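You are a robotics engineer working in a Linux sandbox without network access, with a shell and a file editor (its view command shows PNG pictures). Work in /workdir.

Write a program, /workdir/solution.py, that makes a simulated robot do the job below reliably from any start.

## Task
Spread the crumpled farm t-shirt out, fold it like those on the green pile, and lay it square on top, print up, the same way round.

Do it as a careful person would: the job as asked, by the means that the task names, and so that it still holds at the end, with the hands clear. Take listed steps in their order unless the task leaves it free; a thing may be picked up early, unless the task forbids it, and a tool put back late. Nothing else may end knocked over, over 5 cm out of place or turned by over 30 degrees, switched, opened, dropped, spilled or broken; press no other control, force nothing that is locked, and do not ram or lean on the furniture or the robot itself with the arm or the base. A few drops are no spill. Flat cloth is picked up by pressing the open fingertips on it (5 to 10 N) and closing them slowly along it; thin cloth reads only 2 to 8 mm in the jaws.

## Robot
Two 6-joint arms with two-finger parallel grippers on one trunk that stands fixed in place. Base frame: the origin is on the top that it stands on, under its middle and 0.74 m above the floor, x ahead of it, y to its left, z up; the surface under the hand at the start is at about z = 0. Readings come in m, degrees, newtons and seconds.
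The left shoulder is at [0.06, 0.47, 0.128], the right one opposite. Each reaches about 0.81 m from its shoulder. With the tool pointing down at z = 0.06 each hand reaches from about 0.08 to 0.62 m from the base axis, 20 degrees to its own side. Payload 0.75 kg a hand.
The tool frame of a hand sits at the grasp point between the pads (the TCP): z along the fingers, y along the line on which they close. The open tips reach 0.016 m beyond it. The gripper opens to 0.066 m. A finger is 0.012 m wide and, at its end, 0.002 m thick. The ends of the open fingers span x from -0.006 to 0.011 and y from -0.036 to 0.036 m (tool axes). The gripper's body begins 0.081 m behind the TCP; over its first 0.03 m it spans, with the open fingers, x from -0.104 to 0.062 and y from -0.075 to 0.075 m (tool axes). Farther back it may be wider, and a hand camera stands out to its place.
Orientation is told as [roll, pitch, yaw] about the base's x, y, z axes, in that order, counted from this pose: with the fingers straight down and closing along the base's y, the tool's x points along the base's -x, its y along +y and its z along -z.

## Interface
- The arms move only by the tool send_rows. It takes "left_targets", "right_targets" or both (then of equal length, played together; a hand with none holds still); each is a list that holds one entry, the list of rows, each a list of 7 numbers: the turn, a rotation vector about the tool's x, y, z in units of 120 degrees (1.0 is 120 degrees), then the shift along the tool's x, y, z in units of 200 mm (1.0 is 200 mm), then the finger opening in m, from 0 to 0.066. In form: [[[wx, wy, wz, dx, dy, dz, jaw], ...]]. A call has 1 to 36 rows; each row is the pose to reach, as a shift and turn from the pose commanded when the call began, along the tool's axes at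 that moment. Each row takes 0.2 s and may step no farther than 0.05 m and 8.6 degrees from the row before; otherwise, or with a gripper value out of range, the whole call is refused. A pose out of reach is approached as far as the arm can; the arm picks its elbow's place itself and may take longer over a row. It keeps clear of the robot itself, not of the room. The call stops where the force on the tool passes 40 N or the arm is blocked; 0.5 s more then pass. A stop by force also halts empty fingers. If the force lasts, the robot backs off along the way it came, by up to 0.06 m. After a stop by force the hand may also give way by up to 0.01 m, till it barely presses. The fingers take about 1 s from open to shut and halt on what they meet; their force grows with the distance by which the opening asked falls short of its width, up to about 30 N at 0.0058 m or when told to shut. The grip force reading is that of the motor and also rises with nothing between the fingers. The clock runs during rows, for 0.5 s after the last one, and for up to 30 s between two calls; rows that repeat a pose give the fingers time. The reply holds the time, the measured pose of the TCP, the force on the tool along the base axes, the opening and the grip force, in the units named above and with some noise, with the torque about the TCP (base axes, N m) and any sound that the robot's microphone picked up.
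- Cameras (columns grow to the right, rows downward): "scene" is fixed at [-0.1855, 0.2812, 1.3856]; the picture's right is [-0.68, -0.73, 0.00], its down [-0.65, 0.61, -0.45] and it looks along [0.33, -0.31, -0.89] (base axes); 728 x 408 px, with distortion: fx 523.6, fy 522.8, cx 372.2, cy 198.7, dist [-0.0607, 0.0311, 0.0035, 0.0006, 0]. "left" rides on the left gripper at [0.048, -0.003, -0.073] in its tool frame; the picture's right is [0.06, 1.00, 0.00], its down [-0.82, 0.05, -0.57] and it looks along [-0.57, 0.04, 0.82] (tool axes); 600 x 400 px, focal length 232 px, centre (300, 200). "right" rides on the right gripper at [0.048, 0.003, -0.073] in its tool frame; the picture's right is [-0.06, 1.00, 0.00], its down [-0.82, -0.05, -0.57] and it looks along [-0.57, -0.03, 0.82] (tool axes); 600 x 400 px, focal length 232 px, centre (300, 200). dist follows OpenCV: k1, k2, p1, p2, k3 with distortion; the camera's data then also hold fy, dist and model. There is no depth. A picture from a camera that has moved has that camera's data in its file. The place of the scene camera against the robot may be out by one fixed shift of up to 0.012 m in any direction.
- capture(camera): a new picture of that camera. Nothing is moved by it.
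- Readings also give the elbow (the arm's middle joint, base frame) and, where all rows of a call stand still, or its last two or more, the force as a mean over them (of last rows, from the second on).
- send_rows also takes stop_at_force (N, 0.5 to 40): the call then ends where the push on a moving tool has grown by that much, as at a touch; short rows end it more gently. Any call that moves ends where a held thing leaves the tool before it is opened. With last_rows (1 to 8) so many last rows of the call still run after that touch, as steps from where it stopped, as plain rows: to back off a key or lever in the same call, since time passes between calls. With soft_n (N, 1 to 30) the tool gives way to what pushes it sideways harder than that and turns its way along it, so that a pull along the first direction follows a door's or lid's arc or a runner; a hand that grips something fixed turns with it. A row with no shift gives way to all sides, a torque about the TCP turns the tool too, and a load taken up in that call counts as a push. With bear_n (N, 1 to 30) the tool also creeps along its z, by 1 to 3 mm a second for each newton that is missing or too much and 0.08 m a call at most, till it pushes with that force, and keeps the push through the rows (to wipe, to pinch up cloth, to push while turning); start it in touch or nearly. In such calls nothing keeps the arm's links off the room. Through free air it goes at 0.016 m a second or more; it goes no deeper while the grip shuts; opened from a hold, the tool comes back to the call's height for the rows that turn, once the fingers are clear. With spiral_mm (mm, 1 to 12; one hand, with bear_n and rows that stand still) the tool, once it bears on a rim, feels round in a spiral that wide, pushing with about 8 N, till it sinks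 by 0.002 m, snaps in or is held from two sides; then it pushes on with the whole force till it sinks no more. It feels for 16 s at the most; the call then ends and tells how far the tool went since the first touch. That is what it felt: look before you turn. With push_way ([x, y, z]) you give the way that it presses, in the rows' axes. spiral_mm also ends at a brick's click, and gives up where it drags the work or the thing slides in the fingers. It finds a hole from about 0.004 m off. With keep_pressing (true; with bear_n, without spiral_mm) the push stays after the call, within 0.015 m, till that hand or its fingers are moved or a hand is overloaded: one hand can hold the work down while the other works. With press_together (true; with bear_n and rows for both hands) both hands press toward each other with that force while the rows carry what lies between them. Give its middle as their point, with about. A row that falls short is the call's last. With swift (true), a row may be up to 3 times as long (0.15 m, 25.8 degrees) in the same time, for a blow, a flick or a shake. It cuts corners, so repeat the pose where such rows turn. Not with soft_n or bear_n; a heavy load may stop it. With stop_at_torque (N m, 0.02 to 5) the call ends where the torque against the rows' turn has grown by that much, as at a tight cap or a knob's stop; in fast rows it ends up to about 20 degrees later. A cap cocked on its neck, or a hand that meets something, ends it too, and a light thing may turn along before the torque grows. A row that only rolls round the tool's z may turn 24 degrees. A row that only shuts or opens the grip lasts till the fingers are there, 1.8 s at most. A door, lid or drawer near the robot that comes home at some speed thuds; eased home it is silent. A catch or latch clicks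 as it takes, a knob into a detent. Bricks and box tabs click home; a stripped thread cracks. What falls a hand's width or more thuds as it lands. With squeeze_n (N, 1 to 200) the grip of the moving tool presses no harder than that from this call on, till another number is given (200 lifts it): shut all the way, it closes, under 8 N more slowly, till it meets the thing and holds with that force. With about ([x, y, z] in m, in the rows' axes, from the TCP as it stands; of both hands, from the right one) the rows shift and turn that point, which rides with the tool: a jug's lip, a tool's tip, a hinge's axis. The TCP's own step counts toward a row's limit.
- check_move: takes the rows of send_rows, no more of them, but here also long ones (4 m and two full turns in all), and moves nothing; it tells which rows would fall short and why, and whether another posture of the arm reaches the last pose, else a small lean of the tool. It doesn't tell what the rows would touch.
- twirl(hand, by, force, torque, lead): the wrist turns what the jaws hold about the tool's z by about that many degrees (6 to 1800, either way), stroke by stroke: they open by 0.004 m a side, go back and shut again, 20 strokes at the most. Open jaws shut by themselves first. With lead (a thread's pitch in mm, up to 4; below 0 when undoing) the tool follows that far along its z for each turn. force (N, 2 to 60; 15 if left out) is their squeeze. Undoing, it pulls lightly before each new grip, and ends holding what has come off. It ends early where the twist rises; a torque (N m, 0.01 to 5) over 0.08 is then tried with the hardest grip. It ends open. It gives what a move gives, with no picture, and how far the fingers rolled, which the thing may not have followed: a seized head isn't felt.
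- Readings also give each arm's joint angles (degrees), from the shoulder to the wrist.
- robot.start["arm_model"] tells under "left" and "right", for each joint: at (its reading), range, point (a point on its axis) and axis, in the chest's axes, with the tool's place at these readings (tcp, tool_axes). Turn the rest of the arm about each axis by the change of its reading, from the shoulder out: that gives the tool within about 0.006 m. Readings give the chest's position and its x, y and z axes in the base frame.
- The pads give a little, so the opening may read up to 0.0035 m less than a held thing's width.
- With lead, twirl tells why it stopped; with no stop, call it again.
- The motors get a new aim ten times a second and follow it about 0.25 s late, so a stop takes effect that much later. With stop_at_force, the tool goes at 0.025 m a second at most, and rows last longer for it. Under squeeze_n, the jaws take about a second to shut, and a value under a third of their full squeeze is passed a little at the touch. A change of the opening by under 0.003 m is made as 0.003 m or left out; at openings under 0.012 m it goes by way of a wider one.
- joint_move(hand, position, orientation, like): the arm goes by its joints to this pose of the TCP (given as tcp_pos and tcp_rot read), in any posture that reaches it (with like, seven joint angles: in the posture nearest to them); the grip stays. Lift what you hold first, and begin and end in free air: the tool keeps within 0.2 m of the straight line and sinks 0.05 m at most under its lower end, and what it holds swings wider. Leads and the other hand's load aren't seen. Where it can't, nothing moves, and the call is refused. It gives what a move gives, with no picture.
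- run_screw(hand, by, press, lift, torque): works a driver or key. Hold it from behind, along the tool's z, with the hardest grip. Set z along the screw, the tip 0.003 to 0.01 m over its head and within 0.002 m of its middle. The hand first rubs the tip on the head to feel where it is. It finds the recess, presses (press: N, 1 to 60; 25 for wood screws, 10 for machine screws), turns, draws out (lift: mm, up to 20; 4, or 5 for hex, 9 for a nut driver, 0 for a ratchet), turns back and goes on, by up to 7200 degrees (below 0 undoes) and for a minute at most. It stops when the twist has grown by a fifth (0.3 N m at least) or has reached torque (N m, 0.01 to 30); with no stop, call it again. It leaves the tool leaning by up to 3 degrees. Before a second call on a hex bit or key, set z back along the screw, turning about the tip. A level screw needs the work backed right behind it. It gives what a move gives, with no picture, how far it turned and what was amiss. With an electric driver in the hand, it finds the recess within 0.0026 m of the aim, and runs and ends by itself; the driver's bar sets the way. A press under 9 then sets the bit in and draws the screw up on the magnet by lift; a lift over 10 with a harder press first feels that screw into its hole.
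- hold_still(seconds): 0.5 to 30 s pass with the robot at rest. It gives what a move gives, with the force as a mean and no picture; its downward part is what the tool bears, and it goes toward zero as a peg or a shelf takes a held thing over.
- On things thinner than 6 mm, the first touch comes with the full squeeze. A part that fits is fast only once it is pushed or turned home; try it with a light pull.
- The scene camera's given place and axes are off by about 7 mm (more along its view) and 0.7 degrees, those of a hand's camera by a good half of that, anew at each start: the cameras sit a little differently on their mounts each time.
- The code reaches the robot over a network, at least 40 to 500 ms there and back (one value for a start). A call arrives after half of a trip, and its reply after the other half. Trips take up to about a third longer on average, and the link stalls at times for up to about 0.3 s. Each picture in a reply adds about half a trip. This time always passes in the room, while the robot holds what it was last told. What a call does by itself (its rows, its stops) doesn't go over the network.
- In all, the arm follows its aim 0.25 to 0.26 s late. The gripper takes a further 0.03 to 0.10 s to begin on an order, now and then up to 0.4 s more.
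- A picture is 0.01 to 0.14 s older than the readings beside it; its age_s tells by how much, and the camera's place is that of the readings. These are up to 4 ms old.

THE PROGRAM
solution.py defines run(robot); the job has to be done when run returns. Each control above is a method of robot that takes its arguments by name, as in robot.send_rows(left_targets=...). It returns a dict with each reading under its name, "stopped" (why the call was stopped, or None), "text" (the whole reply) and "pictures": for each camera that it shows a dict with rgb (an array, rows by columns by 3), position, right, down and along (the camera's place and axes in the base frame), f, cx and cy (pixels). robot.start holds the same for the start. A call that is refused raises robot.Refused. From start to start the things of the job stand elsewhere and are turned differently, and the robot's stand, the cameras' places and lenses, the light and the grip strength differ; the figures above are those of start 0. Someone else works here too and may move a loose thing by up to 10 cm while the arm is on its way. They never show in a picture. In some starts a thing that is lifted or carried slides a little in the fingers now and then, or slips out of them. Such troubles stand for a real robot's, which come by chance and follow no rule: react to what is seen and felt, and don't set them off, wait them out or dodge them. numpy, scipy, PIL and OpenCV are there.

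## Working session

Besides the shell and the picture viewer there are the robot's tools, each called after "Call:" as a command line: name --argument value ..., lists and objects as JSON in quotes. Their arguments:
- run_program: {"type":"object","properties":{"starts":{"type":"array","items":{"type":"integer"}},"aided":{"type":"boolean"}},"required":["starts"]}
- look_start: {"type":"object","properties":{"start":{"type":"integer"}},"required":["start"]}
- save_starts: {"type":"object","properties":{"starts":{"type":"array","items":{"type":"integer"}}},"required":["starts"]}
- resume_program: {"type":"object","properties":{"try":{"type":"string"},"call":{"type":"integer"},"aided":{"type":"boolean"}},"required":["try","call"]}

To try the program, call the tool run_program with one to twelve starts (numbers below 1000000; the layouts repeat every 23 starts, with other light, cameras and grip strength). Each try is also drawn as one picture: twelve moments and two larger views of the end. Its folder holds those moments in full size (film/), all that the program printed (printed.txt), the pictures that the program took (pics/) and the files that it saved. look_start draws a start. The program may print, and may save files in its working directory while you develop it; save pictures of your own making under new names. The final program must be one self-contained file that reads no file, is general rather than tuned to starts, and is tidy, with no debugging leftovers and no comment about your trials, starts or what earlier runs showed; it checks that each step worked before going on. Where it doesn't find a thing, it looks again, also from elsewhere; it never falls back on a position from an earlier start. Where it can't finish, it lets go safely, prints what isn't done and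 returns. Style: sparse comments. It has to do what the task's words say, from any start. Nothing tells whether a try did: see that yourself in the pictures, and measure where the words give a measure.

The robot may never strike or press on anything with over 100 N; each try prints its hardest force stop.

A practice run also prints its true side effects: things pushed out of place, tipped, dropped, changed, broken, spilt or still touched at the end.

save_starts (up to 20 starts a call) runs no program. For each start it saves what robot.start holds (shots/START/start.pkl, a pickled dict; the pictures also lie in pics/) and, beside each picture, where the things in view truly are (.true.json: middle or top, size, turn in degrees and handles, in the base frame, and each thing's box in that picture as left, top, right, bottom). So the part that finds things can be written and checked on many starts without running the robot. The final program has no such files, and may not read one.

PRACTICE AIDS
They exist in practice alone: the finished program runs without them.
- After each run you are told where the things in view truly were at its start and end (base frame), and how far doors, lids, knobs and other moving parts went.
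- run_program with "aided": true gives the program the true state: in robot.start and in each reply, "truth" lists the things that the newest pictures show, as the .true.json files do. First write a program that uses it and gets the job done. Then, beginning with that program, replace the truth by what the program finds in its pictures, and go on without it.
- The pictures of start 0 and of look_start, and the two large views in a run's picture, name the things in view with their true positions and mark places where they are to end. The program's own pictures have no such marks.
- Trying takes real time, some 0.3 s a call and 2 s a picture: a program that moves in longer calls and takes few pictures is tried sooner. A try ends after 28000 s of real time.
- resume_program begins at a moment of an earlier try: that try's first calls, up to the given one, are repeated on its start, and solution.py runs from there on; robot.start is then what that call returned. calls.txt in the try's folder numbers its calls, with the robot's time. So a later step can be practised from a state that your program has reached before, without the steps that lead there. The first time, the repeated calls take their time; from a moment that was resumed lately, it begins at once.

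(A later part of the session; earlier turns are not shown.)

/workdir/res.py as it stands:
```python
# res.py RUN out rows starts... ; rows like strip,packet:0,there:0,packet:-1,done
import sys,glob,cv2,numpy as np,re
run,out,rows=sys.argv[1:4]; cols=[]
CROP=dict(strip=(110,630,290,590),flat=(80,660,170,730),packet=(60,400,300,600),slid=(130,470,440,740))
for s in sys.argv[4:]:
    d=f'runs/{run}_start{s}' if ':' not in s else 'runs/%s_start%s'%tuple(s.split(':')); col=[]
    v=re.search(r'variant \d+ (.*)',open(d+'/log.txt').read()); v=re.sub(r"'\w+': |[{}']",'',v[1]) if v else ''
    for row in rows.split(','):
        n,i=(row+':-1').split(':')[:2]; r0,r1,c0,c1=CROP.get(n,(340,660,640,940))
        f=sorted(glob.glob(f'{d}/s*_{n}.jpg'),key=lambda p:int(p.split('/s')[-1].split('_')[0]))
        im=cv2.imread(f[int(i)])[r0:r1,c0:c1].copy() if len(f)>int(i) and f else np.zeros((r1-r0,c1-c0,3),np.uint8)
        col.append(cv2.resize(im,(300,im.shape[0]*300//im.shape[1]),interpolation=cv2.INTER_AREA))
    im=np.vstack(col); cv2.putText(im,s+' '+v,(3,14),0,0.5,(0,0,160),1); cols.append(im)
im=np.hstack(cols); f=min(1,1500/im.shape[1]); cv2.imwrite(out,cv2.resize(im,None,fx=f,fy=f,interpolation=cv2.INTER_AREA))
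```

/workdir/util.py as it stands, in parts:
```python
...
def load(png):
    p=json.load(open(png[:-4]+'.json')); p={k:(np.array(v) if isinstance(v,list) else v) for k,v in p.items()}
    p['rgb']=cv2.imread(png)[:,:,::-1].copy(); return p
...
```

Call:
run_program --starts '[1,7,8,11,12,14,16,18,19,20,21,22]' --aided true

```text
start 1: the program ran to its end; ended at 376 s after 195 calls; force stops 0; side effects: none; picture: runs/020_start1/film.png
truly, at the start (base frame, m): green farm t-shirt middle [0.152, 0.222, 0.036], its own corners (two of the hem, then the upper outer ends) [[0.139, 0.194, 0.002], [0.144, 0.249, 0.002], [0.115, 0.302, 0.001], [0.206, 0.195, 0.001]], the middle of its top edge [0.131, 0.26, 0.056], 17% lying open; castings tin middle [0.552, -0.46, 0.37], turned -82.0 degrees; castings tin middle [0.544, -0.388, 0.37], turned -83.0 degrees; castings tin middle [0.551, -0.316, 0.37], turned -94.0 degrees; castings tin middle [0.545, -0.244, 0.37], turned -99.0 degrees; castings tin middle [0.551, -0.172, 0.37], turned -91.0 degrees; worm tea bottle middle [0.547, 0.02, 0.395], turned -95.0 degrees; folded green t-shirt middle [0.153, -0.233, 0.031], turned -89.0 degrees; folded green t-shirt middle [0.151, -0.23, 0.01], turned -91.0 degrees; worm tea bottle middle [0.55, -0.04, 0.395], turned -84.0 degrees; worm tea bottle middle [0.546, -0.1, 0.395], turned -82.0 degrees
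truly, at the end (base frame, m): green farm t-shirt middle [0.129, -0.233, 0.057], its own corners (two of the hem, then the upper outer ends) [[0.231, -0.194, 0.054], [0.221, -0.287, 0.047], [0.16, -0.228, 0.059], [0.122, -0.227, 0.049]], the middle of its top edge [0.236, -0.277, 0.046], 26% lying open; castings tin middle [0.552, -0.46, 0.37], turned -82.0 degrees; castings tin middle [0.544, -0.388, 0.37], turned -83.0 degrees; folded green t-shirt middle [0.15, -0.227, 0.031], turned -90.0 degrees; folded green t-shirt middle [0.149, -0.226, 0.01], turned -93.0 degrees; castings tin middle [0.551, -0.316, 0.37], turned -94.0 degrees; castings tin middle [0.545, -0.244, 0.37], turned -99.0 degrees; castings tin middle [0.551, -0.172, 0.37], turned -91.0 degrees
Not done: it is not of the pile's size; it is not square on the pile; it sticks out over the pile

start 7: the program ran to its end; ended at 301 s after 156 calls; force stops 0; side effects: none; picture: runs/020_start7/film.png
truly, at the start (base frame, m): green farm t-shirt middle [0.219, 0.185, 0.036], its own corners (two of the hem, then the upper outer ends) [[0.194, 0.168, 0.002], [0.227, 0.213, 0.002], [0.229, 0.273, 0.001], [0.251, 0.134, 0.001]], the middle of its top edge [0.22, 0.229, 0.056], 18% lying open; castings tin middle [0.552, -0.46, 0.37], turned -82.0 degrees; castings tin middle [0.544, -0.388, 0.37], turned -83.0 degrees; castings tin middle [0.551, -0.316, 0.37], turned -94.0 degrees; castings tin middle [0.545, -0.244, 0.37], turned -99.0 degrees; worm tea bottle middle [0.548, 0.14, 0.395], turned -90.0 degrees; castings tin middle [0.551, -0.172, 0.37], turned -91.0 degrees; folded green t-shirt middle [0.153, -0.233, 0.031], turned -89.0 degrees; folded green t-shirt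 middle [0.151, -0.23, 0.01], turned -91.0 degrees; worm tea bottle middle [0.549, 0.08, 0.395], turned -99.0 degrees; worm tea bottle middle [0.546, -0.1, 0.395], turned -82.0 degrees
truly, at the end (base frame, m): green farm t-shirt middle [0.128, -0.227, 0.054], its own corners (two of the hem, then the upper outer ends) [[0.208, -0.199, 0.048], [0.207, -0.318, 0.047], [0.126, -0.218, 0.051], [0.125, -0.187, 0.06]], the middle of its top edge [0.257, -0.237, 0.043], 31% lying open; castings tin middle [0.552, -0.46, 0.37], turned -82.0 degrees; castings tin middle [0.544, -0.388, 0.37], turned -83.0 degrees; folded green t-shirt middle [0.153, -0.233, 0.031], turned -89.0 degrees; castings tin middle [0.551, -0.316, 0.37], turned -94.0 degrees; folded green t-shirt middle [0.151, -0.23, 0.01], turned -91.0 degrees; castings tin middle [0.545, -0.244, 0.37], turned -99.0 degrees; castings tin middle [0.551, -0.172, 0.37], turned -91.0 degrees
Not done: it is not of the pile's size; it sticks out over the pile

start 8: the program ran to its end; ended at 291 s after 148 calls; force stops 0; side effects: none; picture: runs/020_start8/film.png
truly, at the start (base frame, m): green farm t-shirt middle [0.15, 0.112, 0.036], its own corners (two of the hem, then the upper outer ends) [[0.125, 0.096, 0.002], [0.158, 0.14, 0.002], [0.161, 0.2, 0.001], [0.182, 0.061, 0.001]], the middle of its top edge [0.152, 0.156, 0.056], 17% lying open; worm tea bottle middle [0.548, 0.14, 0.395], turned -90.0 degrees; worm tea bottle middle [0.549, 0.08, 0.395], turned -99.0 degrees; folded green t-shirt middle [0.153, -0.233, 0.031], turned -89.0 degrees; folded green t-shirt middle [0.151, -0.23, 0.01], turned -91.0 degrees; worm tea bottle middle [0.547, 0.02, 0.395], turned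 -95.0 degrees; worm tea bottle middle [0.546, -0.1, 0.395], turned -82.0 degrees
truly, at the end (base frame, m): green farm t-shirt middle [0.129, -0.225, 0.056], its own corners (two of the hem, then the upper outer ends) [[0.21, -0.173, 0.046], [0.205, -0.255, 0.046], [0.147, -0.228, 0.054], [0.112, -0.204, 0.055]], the middle of its top edge [0.258, -0.239, 0.043], 29% lying open; folded green t-shirt middle [0.153, -0.233, 0.031], turned -89.0 degrees; folded green t-shirt middle [0.151, -0.23, 0.01], turned -91.0 degrees
Not done: it sticks out over the pile

start 11: the program ran to its end; ended at 366 s after 185 calls; force stops 0; side effects: none; picture: runs/020_start11/film.png
truly, at the start (base frame, m): green farm t-shirt middle [0.226, 0.226, 0.036], its own corners (two of the hem, then the upper outer ends) [[0.204, 0.206, 0.002], [0.229, 0.255, 0.002], [0.222, 0.314, 0.001], [0.266, 0.18, 0.001]], the middle of its top edge [0.221, 0.269, 0.056], 17% lying open; castings tin middle [0.552, -0.46, 0.37], turned -82.0 degrees; castings tin middle [0.544, -0.388, 0.37], turned -83.0 degrees; castings tin middle [0.551, -0.316, 0.37], turned -94.0 degrees; castings tin middle [0.545, -0.244, 0.37], turned -99.0 degrees; castings tin middle [0.551, -0.172, 0.37], turned -91.0 degrees; folded green t-shirt middle [0.153, -0.233, 0.031], turned -89.0 degrees; folded green t-shirt middle [0.151, -0.23, 0.01], turned -91.0 degrees; worm tea bottle middle [0.546, -0.1, 0.395], turned -82.0 degrees
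truly, at the end (base frame, m): green farm t-shirt middle [0.138, -0.218, 0.058], its own corners (two of the hem, then the upper outer ends) [[0.218, -0.174, 0.05], [0.226, -0.253, 0.048], [0.166, -0.213, 0.081], [0.137, -0.201, 0.046]], the middle of its top edge [0.259, -0.239, 0.043], 26% lying open; castings tin middle [0.544, -0.388, 0.37], turned -83.0 degrees; castings tin middle [0.552, -0.46, 0.37], turned -82.0 degrees; folded green t-shirt middle [0.153, -0.233, 0.031], turned -89.0 degrees; castings tin middle [0.551, -0.316, 0.37], turned -94.0 degrees; folded green t-shirt middle [0.151, -0.23, 0.01], turned -91.0 degrees; castings tin middle [0.545, -0.244, 0.37], turned -99.0 degrees; castings tin middle [0.551, -0.172, 0.37], turned -91.0 degrees
Not done: it sticks out over the pile

start 12: the program ran to its end; ended at 271 s after 108 calls; force stops 0; side effects: none; picture: runs/020_start12/film.png
truly, at the start (base frame, m): green farm t-shirt middle [0.166, 0.166, 0.036], its own corners (two of the hem, then the upper outer ends) [[0.16, 0.137, 0.002], [0.152, 0.192, 0.002], [0.111, 0.236, 0.001], [0.225, 0.153, 0.001]], the middle of its top edge [0.136, 0.198, 0.056], 17% lying open; castings tin middle [0.552, -0.46, 0.37], turned -82.0 degrees; castings tin middle [0.544, -0.388, 0.37], turned -83.0 degrees; castings tin middle [0.551, -0.316, 0.37], turned -94.0 degrees; castings tin middle [0.545, -0.244, 0.37], turned -99.0 degrees; castings tin middle [0.551, -0.172, 0.37], turned -91.0 degrees; worm tea bottle middle [0.548, 0.14, 0.395], turned -90.0 degrees; folded green t-shirt middle [0.153, -0.233, 0.031], turned -89.0 degrees; folded green t-shirt middle [0.151, -0.23, 0.01], turned -91.0 degrees; worm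 tea bottle middle [0.546, -0.1, 0.395], turned -82.0 degrees; worm tea bottle middle [0.549, 0.08, 0.395], turned -99.0 degrees
truly, at the end (base frame, m): green farm t-shirt middle [0.409, 0.128, 0.006], its own corners (two of the hem, then the upper outer ends) [[0.191, 0.283, 0.002], [0.228, -0.029, 0.011], [0.509, -0.117, 0.015], [0.473, 0.366, 0.016]], the middle of its top edge [0.42, 0.119, 0.006], 70% lying open; castings tin middle [0.552, -0.46, 0.37], turned -82.0 degrees; castings tin middle [0.544, -0.388, 0.37], turned -83.0 degrees; folded green t-shirt middle [0.153, -0.233, 0.031], turned -89.0 degrees; castings tin middle [0.551, -0.316, 0.37], turned -94.0 degrees; folded green t-shirt middle [0.151, -0.23, 0.01], turned -91.0 degrees; castings tin middle [0.545, -0.244, 0.37], turned -99.0 degrees; castings tin middle [0.551, -0.172, 0.37], turned -91.0 degrees

start 14: the program ran to its end; ended at 368 s after 165 calls; force stops 0; side effects: none; picture: runs/020_start14/film.png
truly, at the start (base frame, m): green farm t-shirt middle [0.229, 0.176, 0.036], its own corners (two of the hem, then the upper outer ends) [[0.21, 0.153, 0.002], [0.229, 0.205, 0.002], [0.216, 0.263, 0.001], [0.274, 0.135, 0.001]], the middle of its top edge [0.219, 0.218, 0.056], 17% lying open; castings tin middle [0.552, -0.46, 0.37], turned -82.0 degrees; castings tin middle [0.544, -0.388, 0.37], turned -83.0 degrees; castings tin middle [0.551, -0.316, 0.37], turned -94.0 degrees; castings tin middle [0.545, -0.244, 0.37], turned -99.0 degrees; worm tea bottle middle [0.548, 0.14, 0.395], turned -90.0 degrees; castings tin middle [0.551, -0.172, 0.37], turned -91.0 degrees; worm tea bottle middle [0.549, 0.08, 0.395], turned -99.0 degrees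; folded green t-shirt middle [0.153, -0.233, 0.031], turned -89.0 degrees; folded green t-shirt middle [0.151, -0.23, 0.01], turned -91.0 degrees; worm tea bottle middle [0.547, 0.02, 0.395], turned -95.0 degrees; worm tea bottle middle [0.546, -0.1, 0.395], turned -82.0 degrees
truly, at the end (base frame, m): green farm t-shirt middle [0.132, -0.232, 0.054], its own corners (two of the hem, then the upper outer ends) [[0.232, -0.222, 0.044], [0.231, -0.34, 0.039], [0.13, -0.207, 0.063], [0.116, -0.198, 0.051]], the middle of its top edge [0.255, -0.238, 0.043], 30% lying open; castings tin middle [0.552, -0.46, 0.37], turned -82.0 degrees; castings tin middle [0.544, -0.388, 0.37], turned -83.0 degrees; folded green t-shirt middle [0.153, -0.233, 0.031], turned -89.0 degrees; folded green t-shirt middle [0.151, -0.23, 0.01], turned -91.0 degrees; castings tin middle [0.551, -0.316, 0.37], turned -94.0 degrees; castings tin middle [0.545, -0.244, 0.37], turned -99.0 degrees; castings tin middle [0.551, -0.172, 0.37], turned -91.0 degrees
Not done: it sticks out over the pile

start 16: the program ran to its end; ended at 269 s after 141 calls; force stops 0; side effects: none; picture: runs/020_start16/film.png
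truly, at the start (base frame, m): green farm t-shirt middle [0.208, 0.131, 0.036], its own corners (two of the hem, then the upper outer ends) [[0.189, 0.108, 0.002], [0.208, 0.16, 0.002], [0.193, 0.218, 0.001], [0.254, 0.091, 0.001]], the middle of its top edge [0.197, 0.173, 0.056], 17% lying open; castings tin middle [0.551, -0.316, 0.37], turned -94.0 degrees; castings tin middle [0.545, -0.244, 0.37], turned -99.0 degrees; worm tea bottle middle [0.548, 0.14, 0.395], turned -90.0 degrees; castings tin middle [0.551, -0.172, 0.37], turned -91.0 degrees; folded green t-shirt middle [0.153, -0.233, 0.031], turned -89.0 degrees; worm tea bottle middle [0.549, 0.08, 0.395], turned -99.0 degrees; folded green t-shirt middle [0.151, -0.23, 0.01], turned -91.0 degrees; worm tea bottle middle [0.546, -0.1, 0.395], turned -82.0 degrees; worm tea bottle middle [0.547, 0.02, 0.395], turned -95.0 degrees
truly, at the end (base frame, m): green farm t-shirt middle [0.121, -0.227, 0.056], its own corners (two of the hem, then the upper outer ends) [[0.184, -0.175, 0.043], [0.178, -0.332, 0.046], [0.135, -0.202, 0.074], [0.143, -0.209, 0.05]], the middle of its top edge [0.262, -0.251, 0.043], 32% lying open; folded green t-shirt middle [0.153, -0.233, 0.031], turned -89.0 degrees; folded green t-shirt middle [0.151, -0.23, 0.01], turned -91.0 degrees; castings tin middle [0.551, -0.316, 0.37], turned -94.0 degrees; castings tin middle [0.545, -0.244, 0.37], turned -99.0 degrees; castings tin middle [0.551, -0.172, 0.37], turned -91.0 degrees
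Not done: it sticks out over the pile

start 18: the program ran to its end; ended at 349 s after 155 calls; force stops 1, the hardest at 40 N; side effects: none; picture: runs/020_start18/film.png
truly, at the start (base frame, m): green farm t-shirt middle [0.266, 0.244, 0.036], its own corners (two of the hem, then the upper outer ends) [[0.252, 0.217, 0.002], [0.259, 0.272, 0.002], [0.232, 0.326, 0.001], [0.319, 0.215, 0.001]], the middle of its top edge [0.246, 0.283, 0.056], 17% lying open; folded green t-shirt middle [0.203, -0.233, 0.031], turned -89.0 degrees; folded green t-shirt middle [0.201, -0.23, 0.01], turned -91.0 degrees; worm tea bottle middle [0.598, 0.14, 0.395], turned -90.0 degrees
truly, at the end (base frame, m): green farm t-shirt middle [0.183, -0.218, 0.057], its own corners (two of the hem, then the upper outer ends) [[0.257, -0.174, 0.048], [0.22, -0.258, 0.06], [0.235, -0.186, 0.072], [0.204, -0.227, 0.048]], the middle of its top edge [0.312, -0.226, 0.043], 28% lying open; folded green t-shirt middle [0.203, -0.233, 0.031], turned -89.0 degrees; folded green t-shirt middle [0.201, -0.229, 0.01], turned -92.0 degrees
Not done: it sticks out over the pile

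start 19: the program ran to its end; ended at 326 s after 141 calls; force stops 0; side effects: none; picture: runs/020_start19/film.png
truly, at the start (base frame, m): green farm t-shirt middle [0.145, 0.22, 0.036], its own corners (two of the hem, then the upper outer ends) [[0.134, 0.192, 0.002], [0.135, 0.248, 0.002], [0.103, 0.298, 0.001], [0.201, 0.197, 0.001]], the middle of its top edge [0.121, 0.257, 0.056], 17% lying open; worm tea bottle middle [0.548, 0.14, 0.395], turned -90.0 degrees; castings tin middle [0.545, -0.244, 0.37], turned -99.0 degrees; worm tea bottle middle [0.549, 0.08, 0.395], turned -99.0 degrees; castings tin middle [0.551, -0.172, 0.37], turned -91.0 degrees; worm tea bottle middle [0.547, 0.02, 0.395], turned -95.0 degrees; folded green t-shirt middle [0.153, -0.233, 0.031], turned -89.0 degrees; folded green t-shirt middle [0.151, -0.23, 0.01], turned -91.0 degrees
truly, at the end (base frame, m): green farm t-shirt middle [0.138, -0.207, 0.056], its own corners (two of the hem, then the upper outer ends) [[0.216, -0.102, 0.029], [0.198, -0.278, 0.043], [0.121, -0.236, 0.052], [0.177, -0.185, 0.046]], the middle of its top edge [0.265, -0.222, 0.042], 30% lying open; folded green t-shirt middle [0.145, -0.208, 0.031], turned -90.0 degrees; folded green t-shirt middle [0.144, -0.206, 0.01], turned -93.0 degrees; castings tin middle [0.545, -0.244, 0.37], turned -99.0 degrees; castings tin middle [0.551, -0.172, 0.37], turned -91.0 degrees
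Not done: it sticks out over the pile; it is not smooth on the pile

start 20: the program ran to its end; ended at 325 s after 147 calls; force stops 0; side effects: none; picture: runs/020_start20/film.png
truly, at the start (base frame, m): green farm t-shirt middle [0.255, 0.212, 0.036], its own corners (two of the hem, then the upper outer ends) [[0.234, 0.19, 0.002], [0.256, 0.24, 0.002], [0.245, 0.299, 0.001], [0.298, 0.169, 0.001]], the middle of its top edge [0.246, 0.254, 0.056], 17% lying open; folded green t-shirt middle [0.203, -0.233, 0.031], turned -89.0 degrees; folded green t-shirt middle [0.201, -0.23, 0.01], turned -91.0 degrees; worm tea bottle middle [0.598, 0.14, 0.395], turned -90.0 degrees; castings tin middle [0.601, -0.172, 0.37], turned -91.0 degrees; worm tea bottle middle [0.599, 0.08, 0.395], turned -99.0 degrees
truly, at the end (base frame, m): green farm t-shirt middle [0.181, -0.222, 0.057], its own corners (two of the hem, then the upper outer ends) [[0.261, -0.182, 0.05], [0.251, -0.286, 0.048], [0.214, -0.2, 0.074], [0.186, -0.205, 0.052]], the middle of its top edge [0.308, -0.228, 0.043], 28% lying open; folded green t-shirt middle [0.201, -0.224, 0.031], turned -90.0 degrees; folded green t-shirt middle [0.199, -0.222, 0.01], turned -92.0 degrees; castings tin middle [0.601, -0.172, 0.37], turned -91.0 degrees
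Not done: it sticks out over the pile

start 21: the program ran to its end; ended at 340 s after 166 calls; force stops 0; side effects: none; picture: runs/020_start21/film.png
truly, at the start (base frame, m): green farm t-shirt middle [0.233, 0.218, 0.036], its own corners (two of the hem, then the upper outer ends) [[0.216, 0.193, 0.002], [0.231, 0.246, 0.002], [0.212, 0.303, 0.001], [0.282, 0.181, 0.001]], the middle of its top edge [0.219, 0.259, 0.056], 17% lying open; castings tin middle [0.551, -0.316, 0.37], turned -94.0 degrees; castings tin middle [0.545, -0.244, 0.37], turned -99.0 degrees; worm tea bottle middle [0.548, 0.14, 0.395], turned -90.0 degrees; castings tin middle [0.551, -0.172, 0.37], turned -91.0 degrees; folded green t-shirt middle [0.153, -0.233, 0.031], turned -89.0 degrees; folded green t-shirt middle [0.151, -0.23, 0.01], turned -91.0 degrees; worm tea bottle middle [0.549, 0.08, 0.395], turned -99.0 degrees
truly, at the end (base frame, m): green farm t-shirt middle [0.135, -0.235, 0.057], its own corners (two of the hem, then the upper outer ends) [[0.194, -0.198, 0.049], [0.197, -0.31, 0.053], [0.199, -0.209, 0.059], [0.13, -0.287, 0.055]], the middle of its top edge [0.259, -0.242, 0.044], 24% lying open; folded green t-shirt middle [0.153, -0.231, 0.031], turned -89.0 degrees; castings tin middle [0.551, -0.316, 0.37], turned -94.0 degrees; folded green t-shirt middle [0.151, -0.228, 0.01], turned -92.0 degrees; castings tin middle [0.545, -0.244, 0.37], turned -99.0 degrees; castings tin middle [0.551, -0.172, 0.37], turned -91.0 degrees
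Not done: it is not of the pile's size; something sticks out of it; it is not smooth

start 22: the program ran to its end; ended at 366 s after 158 calls; force stops 0; side effects: none; picture: runs/020_start22/film.png
truly, at the start (base frame, m): green farm t-shirt middle [0.269, 0.183, 0.036], its own corners (two of the hem, then the upper outer ends) [[0.248, 0.162, 0.002], [0.272, 0.212, 0.002], [0.263, 0.271, 0.001], [0.311, 0.139, 0.001]], the middle of its top edge [0.262, 0.226, 0.056], 17% lying open; folded green t-shirt middle [0.203, -0.233, 0.031], turned -89.0 degrees; folded green t-shirt middle [0.201, -0.23, 0.01], turned -91.0 degrees; worm tea bottle middle [0.598, 0.14, 0.395], turned -90.0 degrees
truly, at the end (base frame, m): green farm t-shirt middle [0.178, -0.222, 0.052], its own corners (two of the hem, then the upper outer ends) [[0.247, -0.146, 0.046], [0.266, -0.33, 0.045], [0.189, -0.225, 0.052], [0.219, -0.157, 0.056]], the middle of its top edge [0.31, -0.235, 0.044], 33% lying open; folded green t-shirt middle [0.203, -0.233, 0.031], turned -89.0 degrees; folded green t-shirt middle [0.201, -0.23, 0.01], turned -91.0 degrees
Not done: it is not of the pile's size; it sticks out over the pile
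```

```bash
cd /workdir && cp solution.py dev/solution_020.py; for s in 1 7 8 11 12 14 16 18 19 20 21 22; do echo "--- $s"; grep -E '^(variant|STRIP|PACKET|FAULTS|   HELD|   SEEN|DONE|trouble|TROUBLE|   MISSED|   PINCHSTOP)' runs/020_start$s/log.txt | cut -c1-170; done; python res.py 020 v/a.jpg strip,packet,there,done 1 7 8 11 14 16; python res.py 020 v/b.jpg strip,packet,there,done 18 19 20 21 22
```

```text
--- 1
variant 0 {'g': 0.038, 'L': 0.475, 'bite': 0.034, 'swift': True}
STRIP [0.295 0.134] -5.6 [0.412 0.164]
PACKET [0.444 0.115] 2.1 [0.201 0.174] beyond [0.005 0.002 0.006] print [ -0.01   -0.012 -13.   ] 0.93 fill 0.99
FAULTS ["it is not of the pile's size"]
   HELD 0.122 {'left': -1, 'right': -1} [0.0067, 0.0085]
   SEEN [-0.016  0.007  7.   ] 0.71 hold [0. 0. 0.]
   SEEN [ 0.008 -0.015  1.   ] 0.72 hold [ 0.015 -0.003 -4.2  ]
   SEEN [0.002 0.003 1.   ] 0.69 hold [ 0.007  0.012 -4.8  ]
   SEEN [ 0.    -0.003 -3.   ] 0.67 hold [ 0.005  0.01  -5.4  ]
DONE [-0.005 -0.004 -7.   ] 0.9 far near aside [-0.     0.014  0.017]
--- 7
variant 1 {'g': 0.055, 'L': 0.475, 'bite': 0.034, 'swift': True}
STRIP [0.318 0.175] -5.5 [0.411 0.179]
PACKET [0.454 0.167] -22.1 [0.221 0.205] beyond [0.008 0.005 0.001] print [ 0.005 -0.016 -2.   ] 0.96 fill 0.97
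FAULTS ["it is not of the pile's size"]
   HELD 0.149 {'left': 2, 'right': 33} [0.0054, 0.0049]
   SEEN [-0.002  0.01   6.   ] 0.89 hold [0. 0. 0.]
   SEEN [ 0.006 -0.014 -3.   ] 0.8 hold [ 0.002 -0.006 -3.6  ]
   SEEN [-0.001  0.    -3.   ] 0.75 hold [-0.004  0.006 -1.8  ]
   SEEN [-0.002 -0.001 -2.   ] 0.76 hold [-0.003  0.004  0.   ]
DONE [-0.001  0.004 -3.   ] 0.91 far near aside [0.006 0.011 0.031]
--- 8
variant 2 {'g': 0.038, 'L': 0.475, 'bite': 0.028, 'swift': True}
STRIP [0.292 0.118] 0.2 [0.42 0.17]
PACKET [0.462 0.112] 11.1 [0.224 0.184] beyond [0.005 0.002 0.002] print [-0.    -0.002 -8.   ] 0.91 fill 0.98
FAULTS []
   MISSED 0.0034
   HELD 0.132 {'left': -1, 'right': -1} [0.0085, 0.0056]
   SEEN [-0.015 -0.005  7.   ] 0.85 hold [0. 0. 0.]
   SEEN [ 0.004 -0.003 -1.   ] 0.76 hold [ 0.016  0.009 -4.2  ]
   SEEN [ 0.    -0.001 -1.   ] 0.81 hold [ 0.012  0.011 -3.6  ]
   SEEN [-0.  0.  3.] 0.69 hold [ 0.012  0.011 -3.   ]
DONE [-0.002  0.004  0.   ] 0.91 far near aside [0.008 0.006 0.022]
--- 11
variant 3 {'g': 0.055, 'L': 0.475, 'bite': 0.028, 'swift': True}
STRIP [0.297 0.13 ] 2.5 [0.418 0.16 ]
PACKET [0.44  0.139] 8.5 [0.216 0.171] beyond [0.004 0.003 0.002] print [ 0.01  -0.003 -6.   ] 0.95 fill 0.99
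FAULTS []
   HELD 0.128 {'left': -1, 'right': 7} [0.0076, 0.004]
   SEEN [-0.008  0.009 12.   ] 0.78 hold [0. 0. 0.]
   SEEN [ 0.01  -0.012  0.   ] 0.83 hold [ 0.007 -0.004 -7.2  ]
   SEEN [-0.002 -0.002  0.   ] 0.81 hold [-0.003  0.008 -7.2  ]
   SEEN [ 0.002 -0.001 -2.   ] 0.79 hold [-0.001  0.01  -7.2  ]
DONE [-0.003  0.003 -6.   ] 0.95 far near aside [0.013 0.001 0.018]
--- 12
variant 4 {'g': 0.038, 'L': 0.475, 'bite': 0.034, 'swift': False}
--- 14
variant 5 {'g': 0.055, 'L': 0.475, 'bite': 0.034, 'swift': False}
STRIP [0.312 0.156] -2.2 [0.41  0.168]
PACKET [0.438 0.168] -10.3 [0.213 0.197] beyond [0.011 0.004 0.003] print [-0.005 -0.008 -6.   ] 0.95 fill 0.99
FAULTS []
   MISSED 0.0035
   HELD 0.143 {'left': -2, 'right': -1} [0.0086, 0.0078]
   SEEN [-0.014 -0.004  3.   ] 0.85 hold [0. 0. 0.]
   SEEN [ 0.01  -0.007  1.   ] 0.76 hold [ 0.014  0.006 -1.8  ]
   SEEN [-0.002  0.     0.   ] 0.77 hold [ 0.004  0.013 -2.4  ]
   SEEN [ 0.    -0.002 -2.   ] 0.68 hold [ 0.006  0.013 -2.4  ]
DONE [-0.002 -0.001 -4.   ] 0.9 far near aside [0.005 0.01  0.022]
--- 16
variant 6 {'g': 0.038, 'L': 0.495, 'bite': 0.034, 'swift': True}
STRIP [0.317 0.143] 2.0 [0.414 0.165]
PACKET [0.448 0.144] 9.1 [0.234 0.186] beyond [0.012 0.003 0.003] print [  0.008  -0.015 -12.   ] 0.92 fill 1.0
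FAULTS []
   HELD 0.129 {'left': -2, 'right': 6} [0.009, 0.0062]
   SEEN [-0.     0.013  5.   ] 0.81 hold [0. 0. 0.]
   SEEN [ 0.006 -0.011 -4.   ] 0.69 hold [-0.    -0.009 -3.   ]
   SEEN [0.    0.004 0.   ] 0.72 hold [-0.007 -0.002 -0.6  ]
   SEEN [-0.001  0.002  4.   ] 0.6 hold [-0.007 -0.006 -0.6  ]
DONE [-0.004  0.002  0.   ] 0.89 far near aside [0.016 0.024 0.016]
--- 18
variant 7 {'g': 0.055, 'L': 0.495, 'bite': 0.034, 'swift': True}
STRIP [0.303 0.113] 2.7 [0.415 0.159]
PACKET [0.471 0.117] 5.8 [0.225 0.171] beyond [0.007 0.002 0.003] print [ 0.014 -0.001 -7.   ] 0.96 fill 1.0
FAULTS []
   PINCHSTOP 0.0446
   HELD 0.116 {'left': 0, 'right': 6} [0.0079, 0.0059]
   SEEN [-0.009  0.009  8.   ] 0.66 hold [0. 0. 0.]
   SEEN [ 0.008 -0.014  6.   ] 0.57 hold [ 0.008 -0.004 -4.8  ]
   SEEN [-0.     0.006  5.   ] 0.52 hold [ 0.001  0.014 -8.4  ]
   SEEN [-0.002  0.007  2.   ] 0.42 hold [ 0.001  0.014 -8.4  ]
DONE [-0.003  0.009 -8.   ] 0.88 far near aside [0.016 0.019 0.011]
--- 19
variant 8 {'g': 0.038, 'L': 0.495, 'bite': 0.028, 'swift': True}
STRIP [0.298 0.13 ] 1.4 [0.4   0.172]
PACKET [0.425 0.118] 7.5 [0.211 0.185] beyond [0.007 0.004 0.001] print [ 0.003 -0.01  -5.   ] 0.93 fill 0.99
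FAULTS []
   HELD 0.136 {'left': -1, 'right': -1} [0.0066, 0.0067]
   SEEN [-0.014  0.001 15.   ] 0.56 hold [0. 0. 0.]
   SEEN [0.006 0.002 0.   ] 0.43 hold [ 0.015  0.007 -9.   ]
   SEEN [ 0.03  -0.021 -4.   ] 0.3 hold [ 0.015  0.007 -9.   ]
   SEEN [ 0.029 -0.021 -6.   ] 0.26 hold [ 0.015  0.007 -9.   ]
DONE [ 0.012  0.008 -5.   ] 0.7 far near aside [0.014 0.012 0.057]
--- 20
variant 9 {'g': 0.055, 'L': 0.495, 'bite': 0.028, 'swift': True}
   MISSED 0.0
STRIP [0.31  0.125] -2.2 [0.419 0.164]
PACKET [0.482 0.127] -5.8 [0.223 0.18 ] beyond [0.004 0.002 0.002] print [ 0.006 -0.002 -5.   ] 0.96 fill 0.97
FAULTS []
   HELD 0.139 {'left': -1, 'right': 3} [0.0065, 0.0051]
   SEEN [-0.01   0.005  2.   ] 0.87 hold [0. 0. 0.]
   SEEN [ 0.01  -0.008 -2.   ] 0.83 hold [ 0.01  -0.004 -1.2  ]
   SEEN [ 0.     0.001 -2.   ] 0.81 hold [0.    0.002 0.   ]
   SEEN [ 0.004  0.001 -2.   ] 0.77 hold [0.    0.001 1.2  ]
DONE [-0.002  0.007 -2.   ] 0.93 far near aside [0.012 0.008 0.018]
--- 21
variant 10 {'g': 0.038, 'L': 0.495, 'bite': 0.034, 'swift': False}
   MISSED 0.0
trouble the left hand fell short
   MISSED 0.0324
STRIP [0.301 0.146] -4.4 [0.426 0.142]
PACKET [0.451 0.136] -3.3 [0.212 0.153] beyond [0.022 0.001 0.006] print [0.004 0.    0.   ] 0.86 fill 1.01
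FAULTS ["it is not of the pile's size", 'something sticks out of it', 'it is not smooth']
   HELD 0.099 {'left': -1, 'right': 3} [0.0067, 0.0067]
   SEEN [-0.013  0.01   5.   ] 0.67 hold [0. 0. 0.]
   SEEN [ 0.009 -0.01   3.   ] 0.63 hold [ 0.012 -0.007 -3.   ]
   SEEN [-0.002 -0.001 -1.   ] 0.7 hold [ 0.004  0.004 -4.8  ]
   SEEN [ 0.     0.001 -2.   ] 0.71 hold [ 0.006  0.004 -4.2  ]
DONE [-0.002  0.003 -4.   ] 0.87 far near aside [0.007 0.007 0.013]
--- 22
variant 11 {'g': 0.055, 'L': 0.495, 'bite': 0.034, 'swift': False}
STRIP [0.304 0.13 ] -3.7 [0.415 0.176]
PACKET [0.476 0.121] 0.9 [0.23  0.201] beyond [0.007 0.003 0.001] print [-0.002 -0.005 -4.   ] 0.91 fill 0.97
FAULTS ["it is not of the pile's size"]
   HELD 0.151 {'left': -1, 'right': -1} [0.0092, 0.0071]
   SEEN [-0.008  0.005  1.   ] 0.87 hold [0. 0. 0.]
   SEEN [ 0.012 -0.006 -4.   ] 0.85 hold [ 0.008 -0.004 -0.6  ]
   SEEN [ 0.002 -0.001 -4.   ] 0.85 hold [-0.004 -0.001  1.8  ]
   SEEN [ 0.006 -0.003 -5.   ] 0.82 hold [-0.006 -0.002  4.2  ]
DONE [-0.002  0.008 -2.   ] 0.91 far near aside [0.009 0.011 0.041]
```

View /workdir/v/a.jpg

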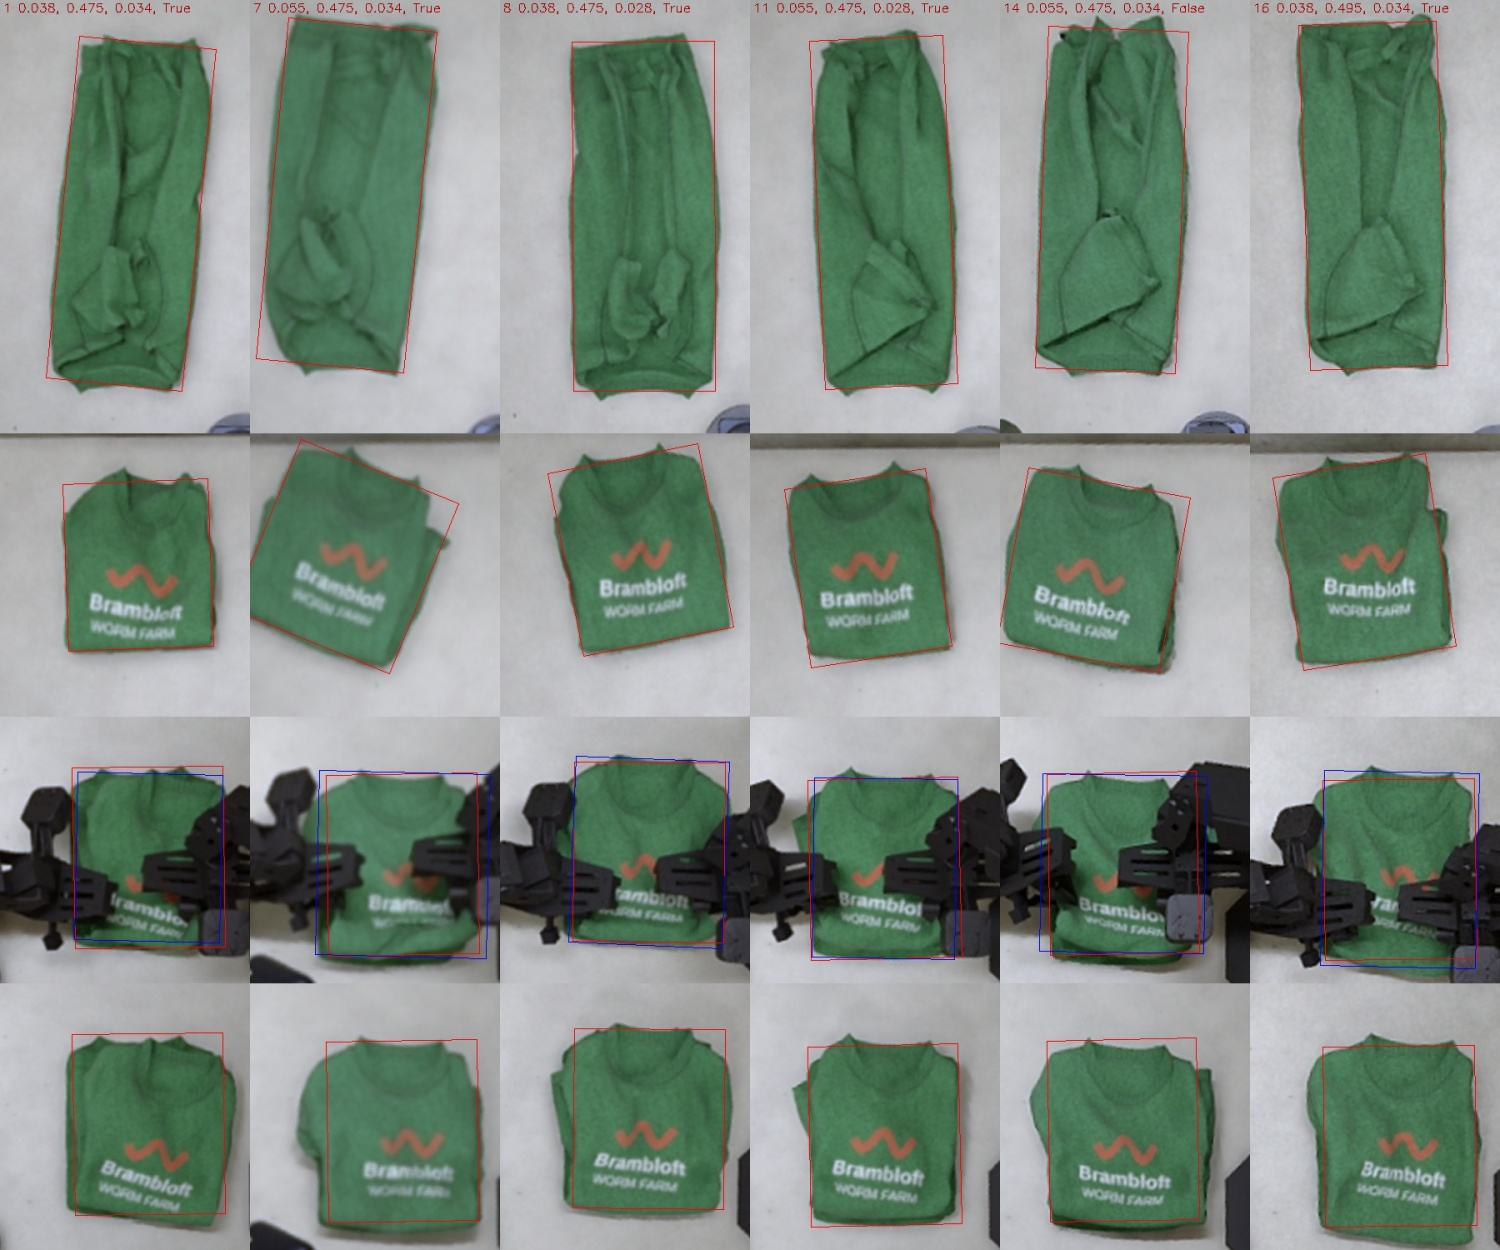

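View /workdir/v/b.jpg

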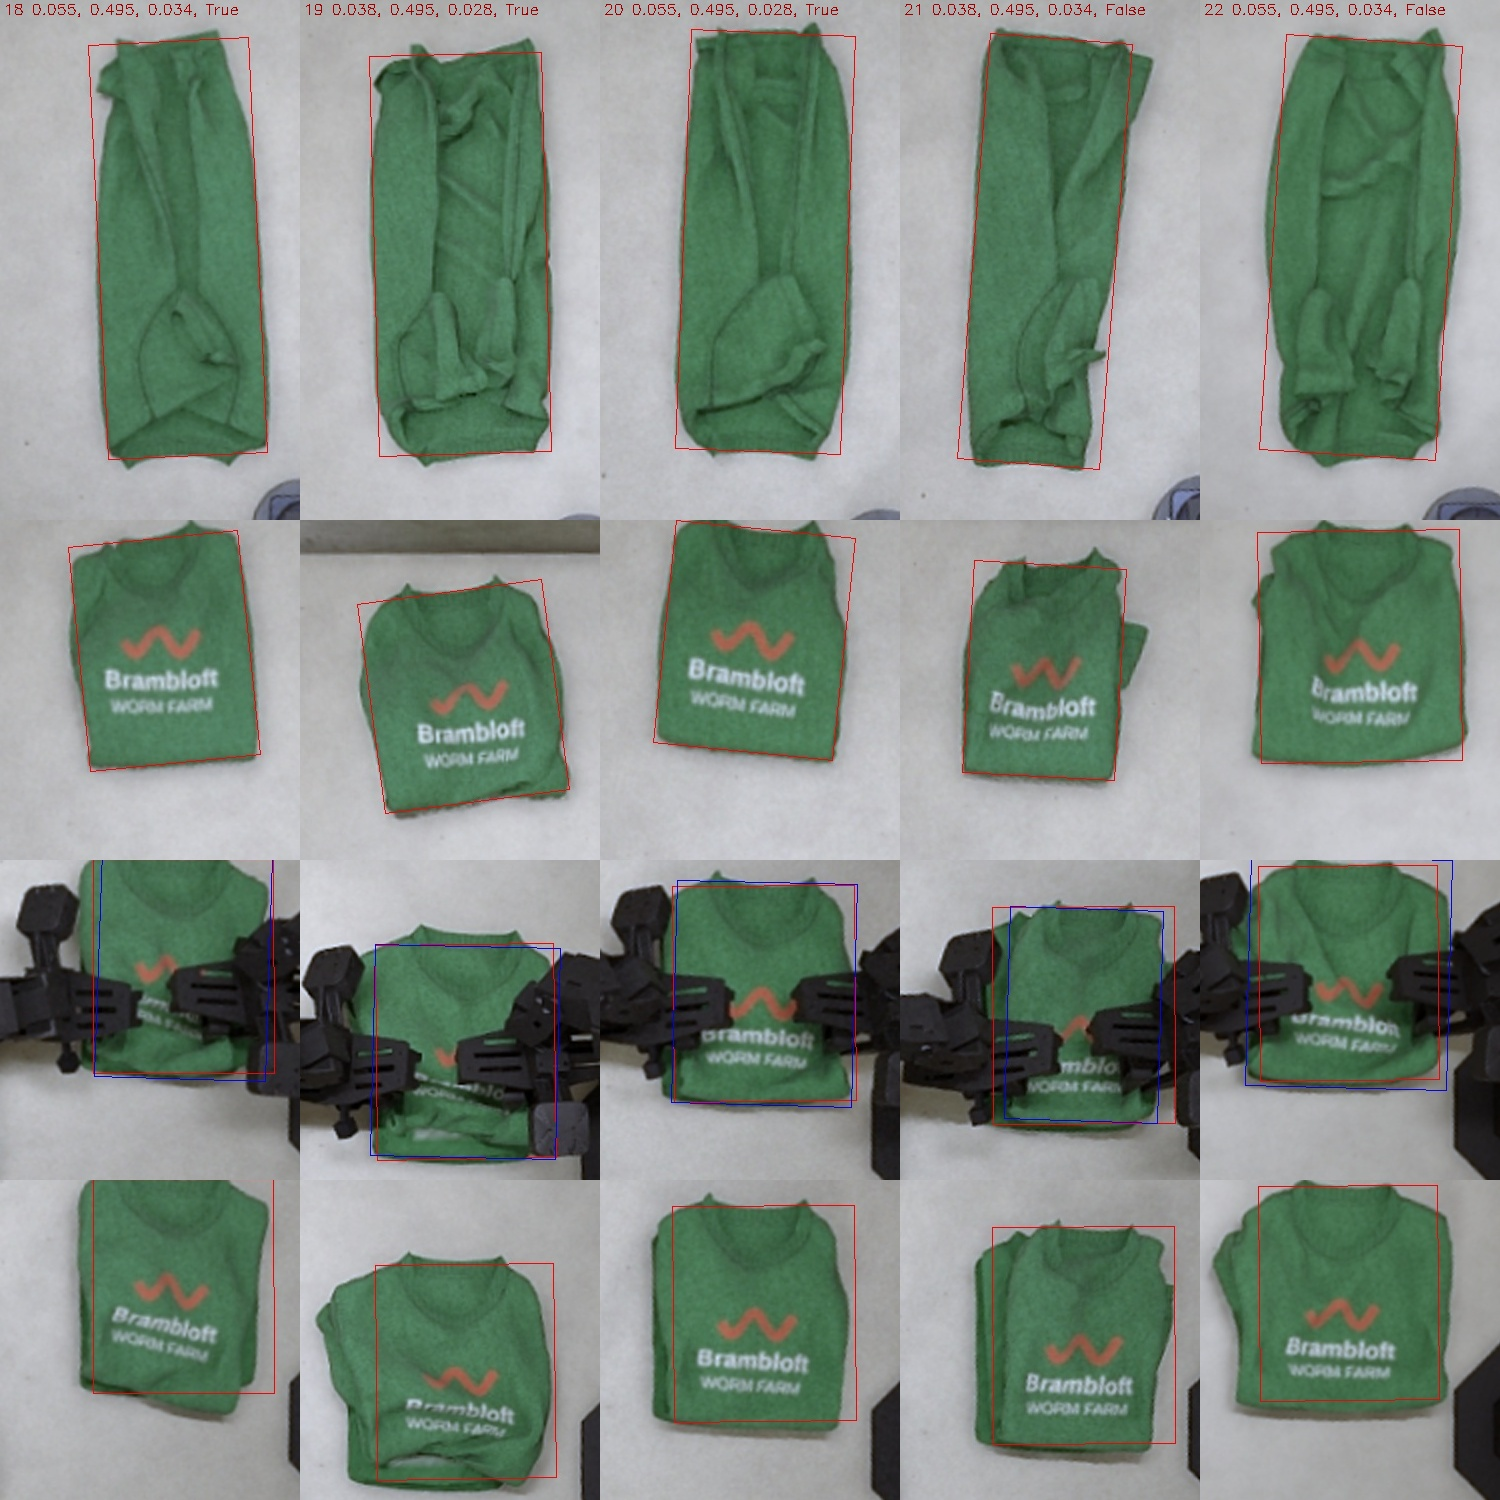

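```bash
cd /workdir && ls runs/020_start20 runs/020_start20/film | head -70; python - <<'E'
import json
for s in (1,7,8,11,14,16,18,19,20,21,22):
    R=json.load(open(f'runs/020_start{s}/recs.json'))
    t=[x for x in R[-1]['truth'] if 't-shirt' in x['name']]
    if s==20: print(t)
    a=[x for x in t if x['name'].startswith('green')][0]
    print(s,{k:a[k] for k in a if k in('corners','top_z','size','lies_open','turn')})
E
```

```text
runs/020_start20:
calls.txt
film
film.png
log.txt
pics
printed.txt
recs.json
s001_heap.jpg
s002_line.jpg
s003_laid.jpg
s004_laid.jpg
s005_flat.jpg
s006_held.jpg
s007_fold.jpg
s008_fold.jpg
s009_held.jpg
s010_fold.jpg
s011_fold.jpg
s012_strip.jpg
s013_packet.jpg
s014_slid.jpg
s015_short.jpg
s016_near.jpg
s017_there.jpg
s018_done.jpg
solution.py

runs/020_start20/film:
00_0s.png
01_9s.png
02_39s.png
03_66s.png
04_96s.png
05_116s.png
06_158s.png
07_181s.png
08_235s.png
09_282s.png
10_313s.png
11_325s.png
1 {'corners': [[0.21, -0.336, 0.048], [0.235, -0.148, 0.046], [0.054, -0.142, 0.058], [0.024, -0.304, 0.06]], 'top_z': 0.091, 'lies_open': 0.26}
7 {'corners': [[0.24, -0.313, 0.047], [0.234, -0.139, 0.042], [0.039, -0.143, 0.053], [0.034, -0.321, 0.062]], 'top_z': 0.083, 'lies_open': 0.31}
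8 {'corners': [[0.224, -0.328, 0.045], [0.239, -0.146, 0.053], [0.047, -0.135, 0.066], [0.037, -0.319, 0.051]], 'top_z': 0.088, 'lies_open': 0.29}
11 {'corners': [[0.236, -0.322, 0.049], [0.254, -0.163, 0.05], [0.062, -0.141, 0.061], [0.053, -0.302, 0.048]], 'top_z': 0.088, 'lies_open': 0.26}
14 {'corners': [[0.23, -0.345, 0.029], [0.241, -0.145, 0.059], [0.049, -0.143, 0.058], [0.035, -0.329, 0.066]], 'top_z': 0.085, 'lies_open': 0.3}
16 {'corners': [[0.237, -0.327, 0.046], [0.246, -0.142, 0.055], [0.04, -0.139, 0.05], [0.018, -0.32, 0.057]], 'top_z': 0.096, 'lies_open': 0.32}
18 {'corners': [[0.278, -0.326, 0.045], [0.305, -0.14, 0.054], [0.109, -0.134, 0.049], [0.069, -0.284, 0.054]], 'top_z': 0.092, 'lies_open': 0.28}
19 {'corners': [[0.238, -0.304, 0.049], [0.235, -0.105, 0.066], [0.058, -0.135, 0.051], [0.034, -0.294, 0.058]], 'top_z': 0.092, 'lies_open': 0.3}
[{'name': 'green farm t-shirt', 'centre': [0.181, -0.222, 0.057], 'corners': [[0.29, -0.304, 0.046], [0.296, -0.137, 0.055], [0.095, -0.137, 0.059], [0.084, -0.313, 0.052]], 'top_z': 0.081, 'own_corners': [[0.261, -0.182, 0.05], [0.251, -0.286, 0.048], [0.214, -0.2, 0.074], [0.186, -0.205, 0.052]], 'lies_open': 0.28, 'neck': [0.308, -0.228, 0.043]}, {'name': 'folded green t-shirt', 'centre': [0.201, -0.224, 0.031], 'size': [0.189, 0.229, 0.021], 'yaw': -90.0, 'tilt': 0, 'foot_top_z': [0.021, 0.042]}, {'name': 'folded green t-shirt', 'centre': [0.199, -0.222, 0.01], 'size': [0.189, 0.229, 0.021], 'yaw': -92.0, 'tilt': 0, 'foot_top_z': [-0.002, 0.022]}]
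20 {'corners': [[0.29, -0.304, 0.046], [0.296, -0.137, 0.055], [0.095, -0.137, 0.059], [0.084, -0.313, 0.052]], 'top_z': 0.081, 'lies_open': 0.28}
21 {'corners': [[0.237, -0.317, 0.06], [0.253, -0.187, 0.062], [0.042, -0.154, 0.061], [0.033, -0.305, 0.054]], 'top_z': 0.083, 'lies_open': 0.24}
22 {'corners': [[0.275, -0.339, 0.051], [0.282, -0.133, 0.053], [0.089, -0.123, 0.044], [0.085, -0.324, 0.064]], 'top_z': 0.082, 'lies_open': 0.33}
```

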